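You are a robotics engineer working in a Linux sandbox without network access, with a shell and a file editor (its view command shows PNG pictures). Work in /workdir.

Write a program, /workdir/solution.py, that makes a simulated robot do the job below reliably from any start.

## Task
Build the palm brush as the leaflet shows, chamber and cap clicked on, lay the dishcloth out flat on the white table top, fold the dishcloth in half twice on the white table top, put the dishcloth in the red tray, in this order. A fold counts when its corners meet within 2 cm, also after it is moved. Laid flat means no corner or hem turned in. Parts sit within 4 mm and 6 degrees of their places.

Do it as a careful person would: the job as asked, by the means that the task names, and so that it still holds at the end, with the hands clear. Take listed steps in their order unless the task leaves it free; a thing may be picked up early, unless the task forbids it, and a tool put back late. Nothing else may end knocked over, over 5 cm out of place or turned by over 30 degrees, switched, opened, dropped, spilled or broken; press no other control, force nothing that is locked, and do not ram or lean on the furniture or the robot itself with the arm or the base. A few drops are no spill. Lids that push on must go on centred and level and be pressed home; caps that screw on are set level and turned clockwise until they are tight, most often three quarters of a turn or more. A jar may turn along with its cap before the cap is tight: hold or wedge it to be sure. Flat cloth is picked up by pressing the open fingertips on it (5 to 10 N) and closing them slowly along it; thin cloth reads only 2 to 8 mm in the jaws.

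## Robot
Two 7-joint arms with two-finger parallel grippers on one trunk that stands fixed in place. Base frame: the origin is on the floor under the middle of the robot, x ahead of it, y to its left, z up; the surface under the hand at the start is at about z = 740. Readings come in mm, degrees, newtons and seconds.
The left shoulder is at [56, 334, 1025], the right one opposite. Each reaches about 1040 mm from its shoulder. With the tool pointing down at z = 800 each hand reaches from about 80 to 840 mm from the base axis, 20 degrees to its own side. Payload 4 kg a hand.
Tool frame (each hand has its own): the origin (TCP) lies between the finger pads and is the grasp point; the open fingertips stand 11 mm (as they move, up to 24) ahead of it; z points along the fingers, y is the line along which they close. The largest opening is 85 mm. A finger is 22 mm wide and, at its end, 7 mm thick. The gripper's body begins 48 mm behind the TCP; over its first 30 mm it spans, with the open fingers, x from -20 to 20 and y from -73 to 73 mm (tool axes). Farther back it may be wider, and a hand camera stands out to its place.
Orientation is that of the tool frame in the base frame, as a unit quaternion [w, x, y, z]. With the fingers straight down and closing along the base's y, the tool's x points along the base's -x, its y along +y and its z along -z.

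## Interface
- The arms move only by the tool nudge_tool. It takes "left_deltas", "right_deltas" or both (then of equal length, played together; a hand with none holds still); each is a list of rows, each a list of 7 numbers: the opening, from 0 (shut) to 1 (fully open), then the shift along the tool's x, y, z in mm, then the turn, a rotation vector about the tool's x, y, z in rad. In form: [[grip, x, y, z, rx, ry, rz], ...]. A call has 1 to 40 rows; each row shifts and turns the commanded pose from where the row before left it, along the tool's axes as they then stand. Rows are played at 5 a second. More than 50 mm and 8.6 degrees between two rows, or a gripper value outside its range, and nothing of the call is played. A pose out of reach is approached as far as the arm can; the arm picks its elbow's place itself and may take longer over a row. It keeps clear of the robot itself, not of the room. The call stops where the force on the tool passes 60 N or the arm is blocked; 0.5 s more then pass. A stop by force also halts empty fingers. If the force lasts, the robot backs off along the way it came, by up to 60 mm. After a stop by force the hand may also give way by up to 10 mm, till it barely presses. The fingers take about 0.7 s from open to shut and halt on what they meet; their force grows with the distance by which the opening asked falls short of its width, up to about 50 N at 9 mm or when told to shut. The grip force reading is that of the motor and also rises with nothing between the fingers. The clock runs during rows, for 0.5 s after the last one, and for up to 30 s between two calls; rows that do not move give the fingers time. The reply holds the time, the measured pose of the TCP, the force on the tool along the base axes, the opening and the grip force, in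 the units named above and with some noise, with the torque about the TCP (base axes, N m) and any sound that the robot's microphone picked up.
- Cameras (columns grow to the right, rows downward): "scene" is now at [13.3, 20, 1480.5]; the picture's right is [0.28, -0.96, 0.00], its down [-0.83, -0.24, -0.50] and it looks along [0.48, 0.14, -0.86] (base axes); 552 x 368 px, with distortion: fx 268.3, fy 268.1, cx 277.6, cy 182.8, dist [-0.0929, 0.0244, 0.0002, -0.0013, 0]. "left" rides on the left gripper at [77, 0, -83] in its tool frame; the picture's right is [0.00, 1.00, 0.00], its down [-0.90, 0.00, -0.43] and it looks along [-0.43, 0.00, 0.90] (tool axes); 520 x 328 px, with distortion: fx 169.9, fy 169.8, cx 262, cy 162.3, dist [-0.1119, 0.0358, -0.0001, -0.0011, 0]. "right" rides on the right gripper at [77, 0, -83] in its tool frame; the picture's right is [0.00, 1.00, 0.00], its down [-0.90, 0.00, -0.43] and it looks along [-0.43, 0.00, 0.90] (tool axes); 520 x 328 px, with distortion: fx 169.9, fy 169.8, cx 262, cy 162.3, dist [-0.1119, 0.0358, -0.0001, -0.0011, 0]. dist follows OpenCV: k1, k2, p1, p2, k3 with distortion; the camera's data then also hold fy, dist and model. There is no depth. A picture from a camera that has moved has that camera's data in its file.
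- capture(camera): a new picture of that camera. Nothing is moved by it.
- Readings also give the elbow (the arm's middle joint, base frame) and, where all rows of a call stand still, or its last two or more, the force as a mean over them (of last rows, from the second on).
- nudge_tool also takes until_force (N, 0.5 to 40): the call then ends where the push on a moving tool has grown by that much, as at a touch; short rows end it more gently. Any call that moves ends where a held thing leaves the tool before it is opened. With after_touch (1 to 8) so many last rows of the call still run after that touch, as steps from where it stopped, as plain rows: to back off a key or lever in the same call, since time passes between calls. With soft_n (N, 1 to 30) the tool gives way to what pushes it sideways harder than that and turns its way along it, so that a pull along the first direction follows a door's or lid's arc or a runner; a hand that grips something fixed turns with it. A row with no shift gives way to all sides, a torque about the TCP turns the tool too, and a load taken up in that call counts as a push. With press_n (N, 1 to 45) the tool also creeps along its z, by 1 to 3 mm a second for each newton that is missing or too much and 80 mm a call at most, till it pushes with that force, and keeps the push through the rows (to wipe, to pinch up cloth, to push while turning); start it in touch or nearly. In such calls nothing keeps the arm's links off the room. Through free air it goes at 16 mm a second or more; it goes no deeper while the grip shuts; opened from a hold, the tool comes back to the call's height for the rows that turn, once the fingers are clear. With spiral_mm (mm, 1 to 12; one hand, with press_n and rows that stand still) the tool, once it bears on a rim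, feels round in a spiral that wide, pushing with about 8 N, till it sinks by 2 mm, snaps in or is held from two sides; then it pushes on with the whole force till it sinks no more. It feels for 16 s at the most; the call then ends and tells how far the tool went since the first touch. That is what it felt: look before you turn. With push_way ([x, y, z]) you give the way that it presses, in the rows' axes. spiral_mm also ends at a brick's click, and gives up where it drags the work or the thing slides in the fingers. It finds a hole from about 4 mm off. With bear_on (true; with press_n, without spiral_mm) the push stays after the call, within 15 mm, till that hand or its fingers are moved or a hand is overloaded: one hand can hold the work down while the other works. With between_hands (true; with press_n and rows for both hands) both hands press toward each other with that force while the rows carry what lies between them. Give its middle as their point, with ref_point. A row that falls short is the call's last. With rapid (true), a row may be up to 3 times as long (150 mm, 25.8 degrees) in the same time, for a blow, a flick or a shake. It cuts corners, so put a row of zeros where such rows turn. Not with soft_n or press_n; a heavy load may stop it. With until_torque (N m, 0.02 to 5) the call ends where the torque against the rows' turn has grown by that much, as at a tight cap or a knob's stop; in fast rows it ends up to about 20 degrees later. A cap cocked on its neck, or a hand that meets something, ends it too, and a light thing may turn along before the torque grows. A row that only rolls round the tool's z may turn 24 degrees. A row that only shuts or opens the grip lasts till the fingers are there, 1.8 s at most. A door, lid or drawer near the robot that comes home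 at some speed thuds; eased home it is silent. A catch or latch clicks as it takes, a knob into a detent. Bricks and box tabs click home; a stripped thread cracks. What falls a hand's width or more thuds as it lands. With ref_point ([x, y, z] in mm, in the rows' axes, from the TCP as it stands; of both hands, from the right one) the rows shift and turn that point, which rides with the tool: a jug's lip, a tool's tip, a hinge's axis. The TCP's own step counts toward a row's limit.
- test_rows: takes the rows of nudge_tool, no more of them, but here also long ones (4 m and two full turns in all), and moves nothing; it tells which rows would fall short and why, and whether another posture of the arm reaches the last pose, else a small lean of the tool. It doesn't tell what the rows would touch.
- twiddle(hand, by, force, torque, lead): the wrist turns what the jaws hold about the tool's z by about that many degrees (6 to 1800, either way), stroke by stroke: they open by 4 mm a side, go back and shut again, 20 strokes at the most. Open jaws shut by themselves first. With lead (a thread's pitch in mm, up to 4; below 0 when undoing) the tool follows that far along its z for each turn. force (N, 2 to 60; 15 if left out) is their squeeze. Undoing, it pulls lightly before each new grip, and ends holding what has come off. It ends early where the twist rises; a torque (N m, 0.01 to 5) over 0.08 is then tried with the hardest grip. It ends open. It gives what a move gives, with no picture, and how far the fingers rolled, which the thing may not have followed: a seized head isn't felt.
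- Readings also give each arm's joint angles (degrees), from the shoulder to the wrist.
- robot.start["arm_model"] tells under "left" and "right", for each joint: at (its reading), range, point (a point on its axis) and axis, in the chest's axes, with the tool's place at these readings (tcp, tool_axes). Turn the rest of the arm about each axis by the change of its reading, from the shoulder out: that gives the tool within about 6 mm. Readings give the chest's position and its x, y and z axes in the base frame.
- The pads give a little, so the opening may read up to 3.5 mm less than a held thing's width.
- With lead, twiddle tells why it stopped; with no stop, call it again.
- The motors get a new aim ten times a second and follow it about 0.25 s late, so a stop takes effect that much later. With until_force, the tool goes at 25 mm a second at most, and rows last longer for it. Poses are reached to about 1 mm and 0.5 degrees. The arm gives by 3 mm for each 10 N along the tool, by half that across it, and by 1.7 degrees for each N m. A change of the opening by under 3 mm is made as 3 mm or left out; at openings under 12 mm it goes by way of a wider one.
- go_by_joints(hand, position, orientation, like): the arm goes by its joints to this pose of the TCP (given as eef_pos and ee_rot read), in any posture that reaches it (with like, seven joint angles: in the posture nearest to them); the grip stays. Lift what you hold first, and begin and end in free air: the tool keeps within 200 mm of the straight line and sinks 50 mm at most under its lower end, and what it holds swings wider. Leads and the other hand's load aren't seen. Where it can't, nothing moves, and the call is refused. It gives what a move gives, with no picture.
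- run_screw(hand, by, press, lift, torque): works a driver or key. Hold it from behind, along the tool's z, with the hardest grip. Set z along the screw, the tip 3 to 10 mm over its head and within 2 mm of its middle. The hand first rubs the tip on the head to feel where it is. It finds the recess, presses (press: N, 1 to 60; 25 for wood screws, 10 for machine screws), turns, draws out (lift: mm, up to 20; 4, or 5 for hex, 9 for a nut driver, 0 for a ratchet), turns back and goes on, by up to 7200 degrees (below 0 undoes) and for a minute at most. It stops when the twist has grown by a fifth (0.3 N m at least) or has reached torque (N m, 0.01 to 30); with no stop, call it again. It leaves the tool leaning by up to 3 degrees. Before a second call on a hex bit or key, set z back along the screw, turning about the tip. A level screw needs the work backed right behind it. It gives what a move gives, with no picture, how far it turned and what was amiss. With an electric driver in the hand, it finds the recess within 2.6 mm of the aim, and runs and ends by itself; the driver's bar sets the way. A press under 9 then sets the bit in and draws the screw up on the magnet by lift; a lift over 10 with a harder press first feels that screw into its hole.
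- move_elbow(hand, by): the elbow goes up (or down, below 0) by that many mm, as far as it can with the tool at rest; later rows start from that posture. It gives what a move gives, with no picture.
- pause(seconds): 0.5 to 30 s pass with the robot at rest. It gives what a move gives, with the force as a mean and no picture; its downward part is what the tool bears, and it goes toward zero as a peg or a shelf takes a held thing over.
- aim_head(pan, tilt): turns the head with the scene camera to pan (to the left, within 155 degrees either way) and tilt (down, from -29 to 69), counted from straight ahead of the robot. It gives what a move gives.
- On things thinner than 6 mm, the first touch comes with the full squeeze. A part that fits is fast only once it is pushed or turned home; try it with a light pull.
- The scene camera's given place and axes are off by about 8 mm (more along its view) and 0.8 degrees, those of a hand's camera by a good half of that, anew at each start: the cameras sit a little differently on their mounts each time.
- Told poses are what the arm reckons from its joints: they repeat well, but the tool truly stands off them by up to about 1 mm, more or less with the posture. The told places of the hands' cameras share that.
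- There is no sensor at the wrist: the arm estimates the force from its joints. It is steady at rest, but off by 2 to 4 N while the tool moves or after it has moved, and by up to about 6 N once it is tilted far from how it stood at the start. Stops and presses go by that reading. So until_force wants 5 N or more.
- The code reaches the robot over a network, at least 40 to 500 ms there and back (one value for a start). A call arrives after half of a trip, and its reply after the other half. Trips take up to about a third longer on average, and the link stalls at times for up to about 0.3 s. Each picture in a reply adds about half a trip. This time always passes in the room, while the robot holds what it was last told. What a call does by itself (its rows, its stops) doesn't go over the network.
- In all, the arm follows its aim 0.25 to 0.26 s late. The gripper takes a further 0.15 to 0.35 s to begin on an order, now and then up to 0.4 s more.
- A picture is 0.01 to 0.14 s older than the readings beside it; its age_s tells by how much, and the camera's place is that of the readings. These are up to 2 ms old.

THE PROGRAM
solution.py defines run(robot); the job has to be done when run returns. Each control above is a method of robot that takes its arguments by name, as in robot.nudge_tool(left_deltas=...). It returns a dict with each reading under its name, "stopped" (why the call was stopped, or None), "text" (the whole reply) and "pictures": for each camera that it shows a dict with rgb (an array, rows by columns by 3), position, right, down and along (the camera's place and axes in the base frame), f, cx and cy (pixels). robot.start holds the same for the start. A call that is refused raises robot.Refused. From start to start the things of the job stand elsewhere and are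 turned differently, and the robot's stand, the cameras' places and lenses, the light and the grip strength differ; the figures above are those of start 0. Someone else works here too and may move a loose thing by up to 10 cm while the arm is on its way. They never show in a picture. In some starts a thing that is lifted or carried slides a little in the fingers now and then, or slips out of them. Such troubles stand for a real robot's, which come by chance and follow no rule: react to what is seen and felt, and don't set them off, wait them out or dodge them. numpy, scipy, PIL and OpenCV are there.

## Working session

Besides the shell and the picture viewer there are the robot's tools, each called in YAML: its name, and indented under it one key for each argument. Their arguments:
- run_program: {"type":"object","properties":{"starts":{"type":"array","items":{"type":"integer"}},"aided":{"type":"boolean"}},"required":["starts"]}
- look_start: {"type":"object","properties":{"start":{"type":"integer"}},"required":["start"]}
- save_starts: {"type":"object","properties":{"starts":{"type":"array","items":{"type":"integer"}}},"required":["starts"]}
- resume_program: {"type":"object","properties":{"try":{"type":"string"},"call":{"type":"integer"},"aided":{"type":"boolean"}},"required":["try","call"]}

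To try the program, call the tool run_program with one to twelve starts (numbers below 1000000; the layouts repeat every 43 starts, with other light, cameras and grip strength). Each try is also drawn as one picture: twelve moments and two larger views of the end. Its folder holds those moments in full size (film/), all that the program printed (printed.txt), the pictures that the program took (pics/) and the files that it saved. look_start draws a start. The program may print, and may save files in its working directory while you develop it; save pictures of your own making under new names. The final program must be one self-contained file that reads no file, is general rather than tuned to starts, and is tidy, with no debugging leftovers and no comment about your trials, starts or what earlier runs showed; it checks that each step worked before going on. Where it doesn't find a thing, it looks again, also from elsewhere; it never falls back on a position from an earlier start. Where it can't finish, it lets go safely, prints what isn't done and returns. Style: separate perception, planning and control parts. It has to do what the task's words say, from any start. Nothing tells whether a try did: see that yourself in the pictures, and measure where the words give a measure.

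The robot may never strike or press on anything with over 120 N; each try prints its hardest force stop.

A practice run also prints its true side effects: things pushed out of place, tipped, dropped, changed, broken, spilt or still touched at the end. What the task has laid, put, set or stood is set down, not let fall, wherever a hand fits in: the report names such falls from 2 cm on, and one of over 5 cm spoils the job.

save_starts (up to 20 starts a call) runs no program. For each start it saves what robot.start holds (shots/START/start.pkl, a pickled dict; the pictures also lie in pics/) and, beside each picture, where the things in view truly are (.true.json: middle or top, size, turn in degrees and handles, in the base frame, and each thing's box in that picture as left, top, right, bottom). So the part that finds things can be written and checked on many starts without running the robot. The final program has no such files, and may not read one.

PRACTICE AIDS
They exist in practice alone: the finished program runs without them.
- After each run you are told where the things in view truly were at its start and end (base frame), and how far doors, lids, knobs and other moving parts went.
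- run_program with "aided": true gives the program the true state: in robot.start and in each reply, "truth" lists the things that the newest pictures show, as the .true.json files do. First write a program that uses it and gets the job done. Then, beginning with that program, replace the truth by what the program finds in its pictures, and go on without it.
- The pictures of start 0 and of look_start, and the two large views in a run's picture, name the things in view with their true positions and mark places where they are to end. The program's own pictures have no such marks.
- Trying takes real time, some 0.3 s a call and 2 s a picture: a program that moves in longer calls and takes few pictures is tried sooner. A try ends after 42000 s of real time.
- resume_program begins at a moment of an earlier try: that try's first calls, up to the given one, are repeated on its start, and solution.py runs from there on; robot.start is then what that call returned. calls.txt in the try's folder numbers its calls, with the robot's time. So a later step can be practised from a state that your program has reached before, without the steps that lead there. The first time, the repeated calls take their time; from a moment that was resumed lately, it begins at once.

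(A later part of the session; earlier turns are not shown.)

View /workdir/v/a.png

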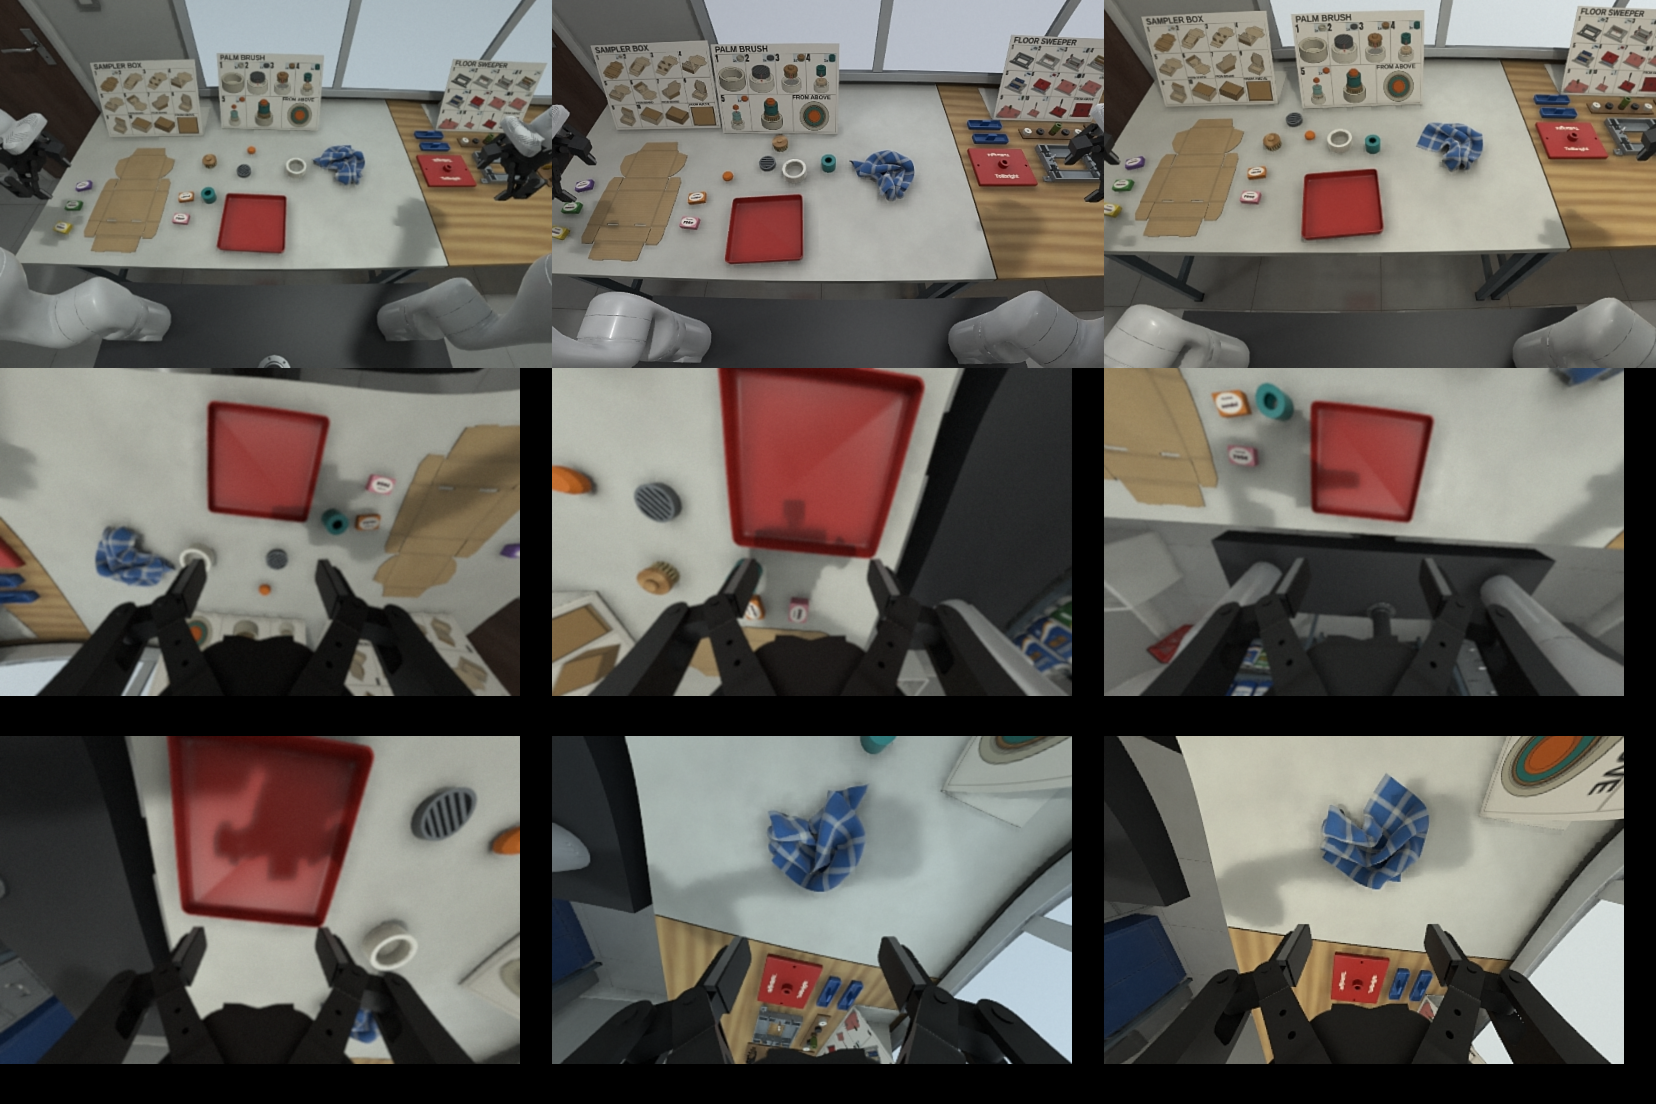

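View /workdir/v/b.png

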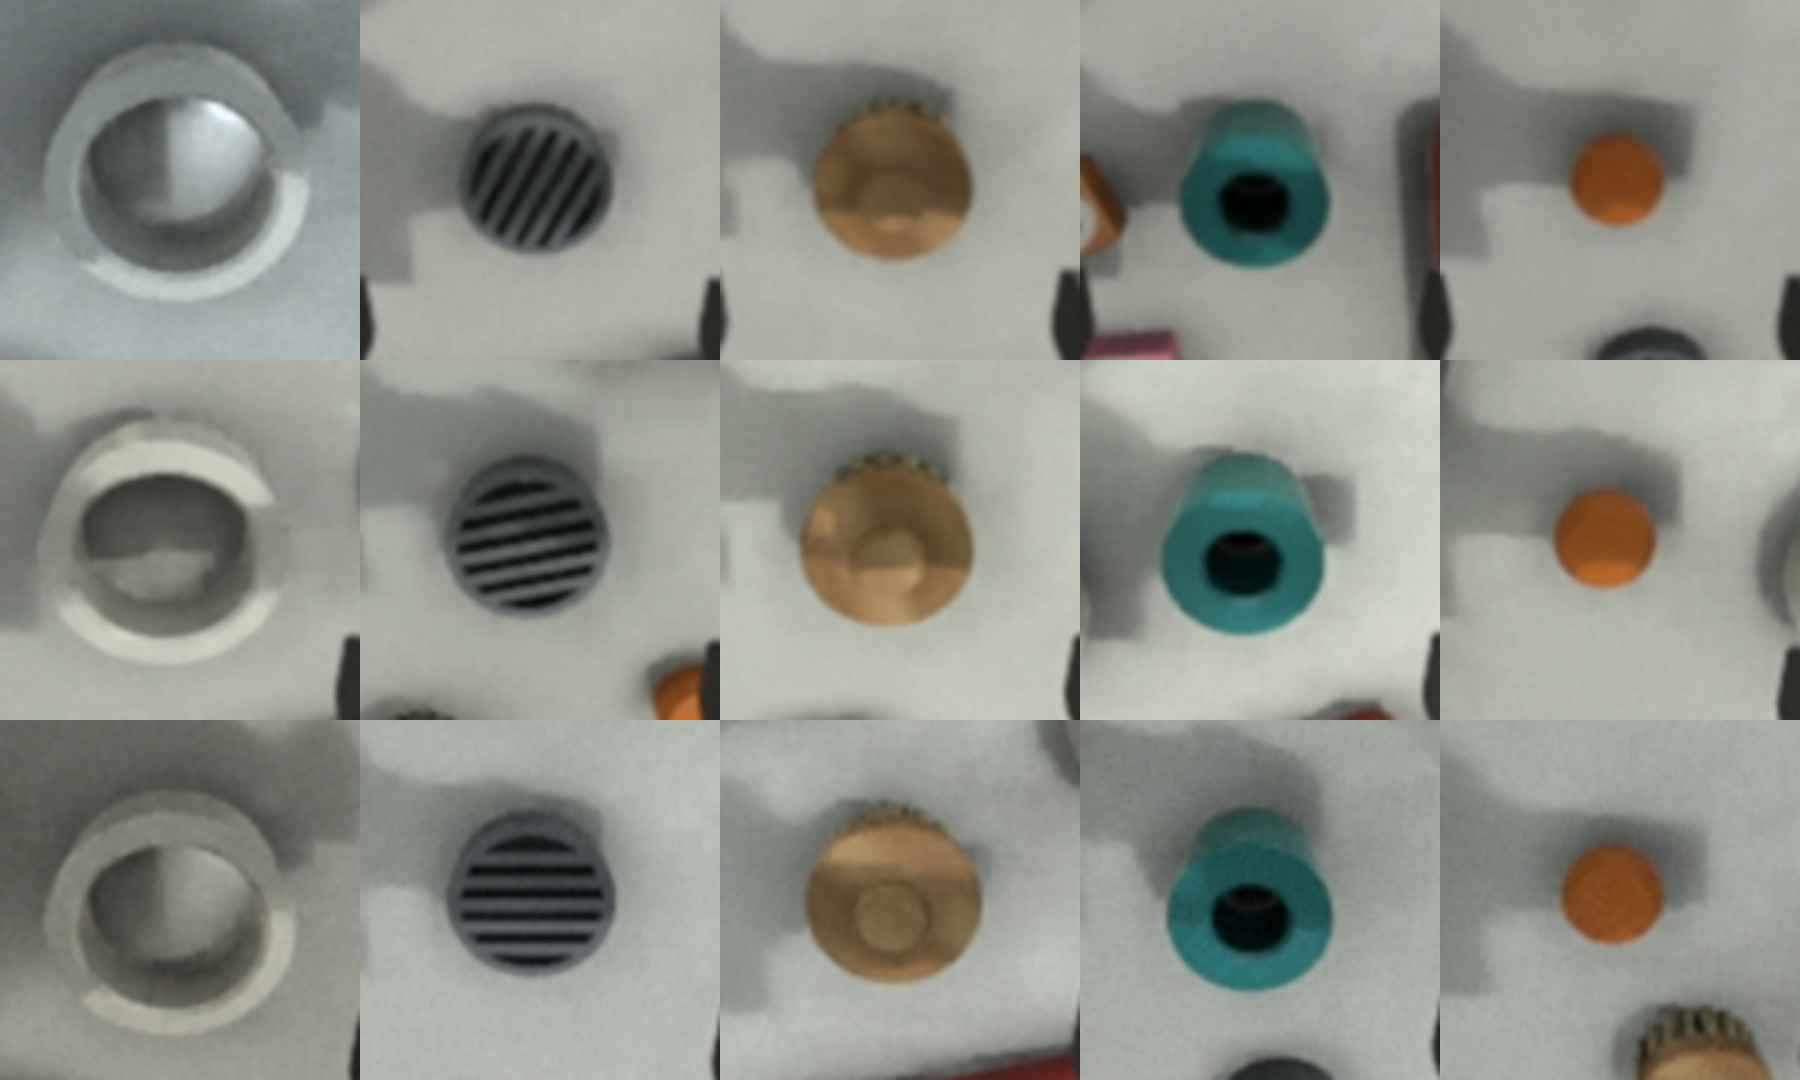

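```bash
cd /workdir && ls f d tools src && cat mk
```

```text
d:
common.py
survey.py

f:
00_head.py
10_geometry.py
20_view.py
60_control.py

src:
base.py
exp1.py
exp10.py
exp11.py
exp12.py
exp13.py
exp14.py
exp15.py
exp16.py
exp17.py
exp18.py
exp19.py
exp2.py
exp20.py
exp21.py
exp22.py
exp23.py
exp24.py
exp25.py
exp26.py
exp27.py
exp28.py
exp29.py
exp3.py
exp30.py
exp31.py
exp32.py
exp33.py
exp34.py
exp35.py
exp36.py
exp37.py
exp38.py
exp39.py
exp4.py
exp40.py
exp5.py
exp6.py
exp7.py
exp8.py
exp9.py

tools:
lib.py
m.py
montage.py
truth.py
#!/bin/bash
cd /workdir
python - "$@" <<'P'
import sys,glob
s='\n\n'.join(open(f).read().rstrip('\n')+'\n' for f in sorted(glob.glob('f/*.py')))
if len(sys.argv)>1: s+='\n\n'+open('d/common.py').read()+'\n'+open('d/'+sys.argv[1]+'.py').read()
open('solution.py','w').write(s); compile(s,'solution.py','exec')
P
```

```bash
cd /workdir && for f in f/*.py d/*.py tools/lib.py; do echo "=== $f"; cat $f; done
```

```text
=== f/00_head.py
"""Build the palm brush, lay the dishcloth flat, fold it twice and put it in the tray.

The file has five parts: geometry, perception (pictures to measurements), planning
(measurements to poses), control (poses to robot calls) and the job that joins them.
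Lengths are in mm, angles in degrees, forces in N; places are in the base frame.
"""
import math
from dataclasses import dataclass, field, replace

import cv2
import numpy as np
from scipy.optimize import least_squares
from scipy.spatial.transform import Rotation

HANDS = ("left", "right")
SIDE = {"left": 1, "right": -1}
SHOULDER = {"left": np.array([60.0, 330.0, 1025.0]), "right": np.array([60.0, -330.0, 1025.0])}
WRIST_TO_TCP = 309.5
WRIST_RANGE = (255.0, 722.0)  # usable distances from shoulder to wrist
FULL_OPEN = 85.0
TABLE_Z = 740.0

TRAY_SIZE = (210.0, 200.0)
TRAY_RIM_Z = TABLE_Z + 28
TRAY_FLOOR_Z = TABLE_Z + 4
CLOTH_SIDE = 296.0


class Trouble(Exception):
    """A step did not go as planned."""
=== f/10_geometry.py
# ======================================================================================
# Geometry
# ======================================================================================

POINTING_DOWN = np.diag([-1.0, 1.0, -1.0])


def norm(vector):
    return float(np.linalg.norm(vector))


def unit(vector):
    return np.asarray(vector, float) / max(norm(vector), 1e-9)


def heading(vector):
    return math.degrees(math.atan2(vector[1], vector[0]))


def toward(degrees):
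    return np.array([math.cos(math.radians(degrees)), math.sin(math.radians(degrees))])


def left_of(vector):
    return np.array([-vector[1], vector[0]])


def wrap(degrees, period=360.0):
    return (degrees + period / 2) % period - period / 2


def at_height(xy, z):
    """Points of the plane, one or many, raised to height z."""
    xy = np.asarray(xy, float)[..., :2]
    return np.concatenate([xy, np.broadcast_to(z, xy.shape[:-1])[..., None]], axis=-1)


def turning(rotation_vector):
    return Rotation.from_rotvec(np.radians(rotation_vector)).as_matrix()


def finger_reach(width):
    """How far the fingertips stand ahead of the TCP at this opening."""
    return math.sqrt(57.15 ** 2 - (width / 2 - 5.8) ** 2) - 33.05


@dataclass(frozen=True)
class Pose:
    """A hand's place and opening.

    The hand is turned by yaw about the vertical (not wrapped, since the wrist cannot spin
    freely; at 0 its camera is on the robot's side), then its wrist leans along the
    horizontal vector lean, whose length is the angle.
    """

    tcp: np.ndarray
    yaw: float
    lean: np.ndarray = field(default_factory=lambda: np.zeros(2))
    width: float = 0.0

    @property
    def axes(self):
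        return turning([*left_of(self.lean), 0]) @ turning([0, 0, self.yaw]) @ POINTING_DOWN

    @property
    def tip(self):
        return self.tcp + self.axes[:, 2] * finger_reach(self.width)

    @property
    def wrist(self):
        return self.tcp - self.axes[:, 2] * WRIST_TO_TCP

    @staticmethod
    def at_tip(tip, yaw, lean=(0, 0), width=0.0):
        """The pose whose fingertips are centred on tip."""
        pose = Pose(np.asarray(tip, float), yaw, np.asarray(lean, float), width)
        return pose.shifted(-pose.axes[:, 2] * finger_reach(width))

    def shifted(self, shift):
        return replace(self, tcp=self.tcp + shift)

    def raised(self, rise):
        return self.shifted([0, 0, rise])

    def tip_at(self, z):
        return self.raised(z - self.tip[2])

    def opened(self, width):
        """The same place for the TCP, at another opening."""
        return replace(self, width=width)

    def spread(self, width):
        """The same place for the fingertips, at another opening."""
        return Pose.at_tip(self.tip, self.yaw, self.lean, width)

    def blend(self, other, share):
        def mix(a, b):
            return a + (b - a) * share
        return Pose(mix(self.tcp, other.tcp), mix(self.yaw, other.yaw),
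                    mix(self.lean, other.lean), mix(self.width, other.width))


def wrist_turn(hand, place, yaw):
    """How far this yaw winds the wrist from its stop: from 0 to about 345 degrees."""
    return SIDE[hand] * (yaw - heading(np.asarray(place)[:2] - SHOULDER[hand][:2]))


def unwound(hand, place, yaw):
    """The value of this yaw that the hand's wrist can take at this place."""
    turn = wrist_turn(hand, place, yaw)
    return yaw + SIDE[hand] * ((turn + 10) % 360 - 10 - turn)


def tool_axes(reading, hand):
    w, x, y, z = reading[hand + "_ee_rot"]
    return Rotation.from_quat([x, y, z, w]).as_matrix()
=== f/20_view.py
# ======================================================================================
# Perception
# ======================================================================================

# What the gripper may hide from its own camera, as points of the tool frame.
GRIPPER_OUTLINE = np.array([[20, -95, -50], [14, -58, 27], [14, 58, 27], [20, 95, -50]], float)


class View:
    """A picture with the place of its camera. A hand's camera also knows the tool's pose."""

    def __init__(self, picture, tcp=None, axes=None, mount_error=None):
        self.rgb = np.asarray(picture["rgb"], np.float32)
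        self.focal = np.array([picture["f"], picture.get("fy", picture["f"])], float)
        self.centre = np.array([picture["cx"], picture["cy"]], float)
        self.distortion = np.array(picture.get("dist", np.zeros(5)), float)
        self.told_position = np.array(picture["position"], float)
        told = np.array([picture["right"], picture["down"], picture["along"]], float).T
        self.told_axes = Rotation.from_matrix(told).as_matrix()
        self.tcp, self.tool = tcp, axes
        self.correct(np.zeros(6) if mount_error is None else mount_error)

    def correct(self, mount_error):
        """Apply the camera's error on its mount: a shift and a turn, in its own axes."""
        self.position = self.told_position + self.told_axes @ mount_error[:3]
        self.axes = self.told_axes @ turning(mount_error[3:])

    def project(self, points):
        """Pixels (column, row) of points; far outside the picture for those out of view."""
        local = (np.asarray(points, float) - self.position) @ self.axes
        depth = np.maximum(local[..., 2], 1e-3)
        x, y = np.clip(local[..., 0] / depth, -4, 4), np.clip(local[..., 1] / depth, -4, 4)
        k1, k2, p1, p2, k3 = self.distortion
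        r2 = x * x + y * y
        gain = 1 + r2 * (k1 + r2 * (k2 + r2 * k3))
        bent = np.stack([x * gain + 2 * p1 * x * y + p2 * (r2 + 2 * x * x),
                         y * gain + 2 * p2 * x * y + p1 * (r2 + 2 * y * y)], axis=-1)
        return bent * self.focal + self.centre

    def on_plane(self, pixels, z):
        """Where the rays through these pixels meet the level plane at height z."""
        bent = (np.asarray(pixels, float).reshape(-1, 1, 2) - self.centre) / self.focal
        stop = (cv2.TERM_CRITERIA_COUNT, 25, 0)
        flat = cv2.undistortPointsIter(bent, np.eye(3), self.distortion, None, None, stop)
        rays = at_height(flat[:, 0], 1.0) @ self.axes.T
        return self.position[:2] + rays[:, :2] * ((z - self.position[2]) / rays[:, 2:])

    def sample(self, pixels, image=None):
        pixels = np.asarray(pixels, np.float32)
        return cv2.remap(self.rgb if image is None else image, pixels[..., 0], pixels[..., 1],
                         cv2.INTER_LINEAR, borderMode=cv2.BORDER_REPLICATE)

    def shows(self, pixels, past_gripper=True):
        """Which pixels lie in the picture and, if asked, clear of the gripper."""
        rows, columns = self.rgb.shape[:2]
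        u, v = pixels[..., 0], pixels[..., 1]
        inside = (u > 1) & (u < columns - 2) & (v > 1) & (v < rows - 2)
        if past_gripper and self.tool is not None:
            outline = self.project(self.tcp + GRIPPER_OUTLINE @ self.tool.T)
            inside &= v < np.interp(u, outline[:, 0], outline[:, 1], left=rows, right=rows)
        return inside
=== f/60_control.py
# ======================================================================================
# Control
# ======================================================================================

class Arms:
    """Moves the two hands along straight lines and keeps the latest readings."""

    def __init__(self, robot):
        self.robot = robot
        self.reading = dict(robot.start)
        self.asked_width = {hand: min(self.width(hand), FULL_OPEN) for hand in HANDS}
        self.asked_yaw = {hand: 0.0 for hand in HANDS}
        self.mount_error = {camera: np.zeros(6) for camera in (*HANDS, "scene")}

    # Readings

    def width(self, hand):
        return self.reading[hand + "_grip_width"]

    def squeeze(self, hand):
        return self.reading[hand + "_grasp_force"]

    def force(self, hand):
        return np.array(self.reading[hand + "_wrist_force"], float)

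    def heard(self, sound):
        return any(line.startswith("heard") and sound in line
                   for line in self.reading["text"].splitlines())

    def pose(self, hand):
        axes = tool_axes(self.reading, hand)
        lean = unit(-axes[:2, 2]) * math.degrees(math.acos(min(1.0, -axes[2, 2])))
        upright = turning([*left_of(lean), 0]).T @ axes
        yaw = self.asked_yaw[hand] + wrap(heading(upright[:2, 1]) - 90 - self.asked_yaw[hand])
        tcp = np.array(self.reading[hand + "_eef_pos"], float)
        return Pose(tcp, yaw, lean, self.asked_width[hand])

    def look(self, camera):
        reply = self.robot.capture(camera=camera)
        picture, error = reply["pictures"][camera], self.mount_error[camera]
        if camera == "scene":
            return View(picture, mount_error=error)
        tcp = np.array(self.reading[camera + "_eef_pos"], float)
        return View(picture, tcp, tool_axes(self.reading, camera), error)

    # Moves

    @staticmethod
    def _row(before, after):
        shift = before.axes.T @ (after.tcp - before.tcp)
        turn = Rotation.from_matrix(before.axes.T @ after.axes).as_rotvec()
        return [float(x) for x in (np.clip(after.width / FULL_OPEN, 0, 1), *shift, *turn)]

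    def _steps(self, way, step, turn):
        """Cut a way, a list of {hand: pose}, into the poses of single rows."""
        now = {hand: self.pose(hand) for hand in HANDS if any(hand in stop for stop in way)}
        steps = [now]
        for stop in way:
            goal = {**now, **stop}
            count = 1
            for hand in now:
                a, b = now[hand], goal[hand]
                angle = math.hypot(b.yaw - a.yaw, norm(b.lean - a.lean))
                count = max(count, math.ceil(norm(b.tcp - a.tcp) / step), math.ceil(angle / turn))
            steps += [{hand: now[hand].blend(goal[hand], (i + 1) / count) for hand in now}
                      for i in range(count)]
            now = goal
        return steps

    def _rows(self, steps):
        return {hand + "_deltas": [self._row(a[hand], b[hand]) for a, b in zip(steps, steps[1:])]
                for hand in steps[0]}

    def _play(self, steps, **options):
        """Play the steps; return the reason if they were cut short."""
        for first in range(0, len(steps) - 1, 40):
            part = steps[first:first + 41]
            self.reading.update(self.robot.nudge_tool(**self._rows(part), **options))
            for hand, pose in part[-1].items():
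                self.asked_width[hand] = pose.width
                self.asked_yaw[hand] = min((s[hand] for s in part),
                                           key=lambda p: self._distance(hand, p)).yaw
            if self.reading["stopped"]:
                return self.reading["stopped"]
            if "out of reach" in self.reading["text"]:
                return "out of reach"
        return None

    def _distance(self, hand, pose):
        """How far the hand is from a pose; a degree counts like a millimetre."""
        turn = Rotation.from_matrix(tool_axes(self.reading, hand).T @ pose.axes).magnitude()
        return norm(pose.tcp - self.reading[hand + "_eef_pos"]) + math.degrees(turn)

    def move(self, *way, step=30.0, turn=6.0, within=8.0, **options):
        """Go through the stops of a way. Raise Trouble if the hands do not arrive."""
        steps = self._steps(way, step, turn)
        reason = self._play(steps, **options)
        if reason and "left the tool" in reason and len(way) == 1:
            reason = self._play(self._steps(way, step, turn), **options)
        if reason and any(self._distance(hand, pose) > within for hand, pose in steps[-1].items()):
            raise Trouble(f"a move ended early ({reason})")

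    def travel(self, *way):
        """Move quickly through free air."""
        self.move(*way, step=60.0, turn=16.0, rapid=True)

    def settle(self, goal, step=15.0):
        """Move, then take out what error is left."""
        self.move(goal, step=step)
        if any(norm(self.pose(hand).tcp - pose.tcp) > 0.6 for hand, pose in goal.items()):
            self.move(goal)
=== d/common.py
import pickle, os, re
def startno(): return int(re.findall(r'start(\d+)',os.getcwd())[-1])
def runno(): return int(re.findall(r'(\d+)_start\d+',os.getcwd())[-1])
TRUTH={}
def note_truth(r):
    t=r.get('truth')
    if t is None: return
    if isinstance(t,dict) and 'things' in t: t=t['things']
    for x in t: TRUTH[x['name']]=x
class Spy:
    """dev wrapper: records truth and pictures"""
    def __init__(s,robot):
        s.r=robot; s.start=robot.start; s.Refused=robot.Refused; s.last=dict(robot.start); s.n=0; s.tag='x'; note_truth(robot.start)
    def __getattr__(s,k):
        f=getattr(s.r,k)
        def g(**kw):
            r=f(**kw); note_truth(r)
            if k=='capture':
                c=kw['camera']; s.n+=1
                pic=dict(r['pictures'][c]); pic['rgb']=np.asarray(pic['rgb'],np.uint8)
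                pickle.dump({'cam':c,'pic':pic,'truth':dict(TRUTH),'read':{a:b for a,b in s.last.items() if a not in('pictures','truth','arm_model')}},open(f'v{s.n:03d}_{s.tag}_{c}.pkl','wb'))
            elif k!='test_rows':
                s.last.update(r)
                x=[x[:230] for x in r['text'].split('\n') if 'reach' in x or ('stopped' in x and 'as much as was asked' not in x) or 'heard' in x]
                if x: print('  !',r['time'],x)
            return r
        return g
=== d/survey.py
def leaned(hand,tip,yaw,width):
    v=unit(SHOULDER[hand][:2]-np.array(tip[:2]))
    for a in range(0,60,2):
        p=Pose.at_tip(tip,yaw,v*a,width)
        if norm(p.wrist-SHOULDER[hand])<715: break
    return p
def run(robot):
    robot=Spy(robot); A=Arms(robot)
    park={h:Pose.at_tip([330,SIDE[h]*520,1030],SIDE[h]*90,width=85) for h in HANDS}
    A.travel(park); robot.aim_head(pan=0,tilt=56); robot.tag='over'; A.look('scene')
    T=np.array(TRUTH['red tray']['centre'][:2])
    for h in HANDS:
        robot.tag='tray'; az=heading(T-SHOULDER[h][:2])
        for turn,z in ((45,990),(135,860),(225,990),(315,860)):
            yaw=az+SIDE[h]*turn
            A.travel({h:leaned(h,[*(T+toward(yaw)*(50 if z>900 else 55)),z],yaw,85)}); A.look(h)
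        A.travel({h:A.pose(h).tip_at(950)})
        for n in ('drip dish','drain grid','bristle head','soap chamber','push cap','dishcloth'):
            c=np.array(TRUTH[n]['centre'][:2])
            if min(HANDS,key=lambda k:norm(c-SHOULDER[k][:2]))!=h: continue
            robot.tag=n.replace(' ','-'); yaw=heading(c-SHOULDER[h][:2])+SIDE[h]*(180 if n!='dishcloth' else 90)
            A.travel({h:leaned(h,[*(c+toward(yaw)*35),900 if n!='dishcloth' else 990],yaw,85)}); A.look(h)
            if n!='dishcloth':
                A.travel({h:leaned(h,[*(c+toward(yaw)*5),815],yaw,85)}); A.look(h); A.travel({h:A.pose(h).tip_at(880)})
        A.travel({h:A.pose(h).tip_at(980)}); A.travel({h:park[h]})
    print(A.reading['time'])
=== tools/lib.py
import glob,pickle,sys,numpy as np,cv2,math
exec('\n'.join(open(f).read() for f in sorted(glob.glob('/workdir/f/*.py'))))
def load(f,err=None):
    d=pickle.load(open(f,'rb')); c=d['cam']
    v=View(d['pic'],mount_error=err) if c=='scene' else View(d['pic'],np.array(d['read'][c+'_eef_pos']),tool_axes(d['read'],c),err)
    v.truth=d['truth']; v.cam=c; v.file=f; v.read=d['read']; return v
def G(p): return sorted(glob.glob('/workdir/runs/'+p))
def sheet(ims,cols,scale=1,out='/workdir/v/a.png'):
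    h=max(i.shape[0] for i in ims); w=max(i.shape[1] for i in ims); rows=-(-len(ims)//cols)
    S=np.zeros((rows*h,cols*w,3),np.uint8)
    for k,i in enumerate(ims):
        i=np.clip(i,0,255).astype(np.uint8)
        if i.ndim==2: i=np.dstack([i]*3)
        S[k//cols*h:k//cols*h+i.shape[0],k%cols*w:k%cols*w+i.shape[1]]=i
    cv2.imwrite(out,cv2.resize(S[:,:,::-1],None,fx=scale,fy=scale,interpolation=cv2.INTER_AREA if scale<1 else cv2.INTER_CUBIC))
def crop(v,P,r,z=3):
    u=v.project(np.array(P,float)); im=cv2.getRectSubPix(v.rgb,(2*r,2*r),(float(u[0]),float(u[1]))); return cv2.resize(im,None,fx=z,fy=z,interpolation=cv2.INTER_CUBIC)
```

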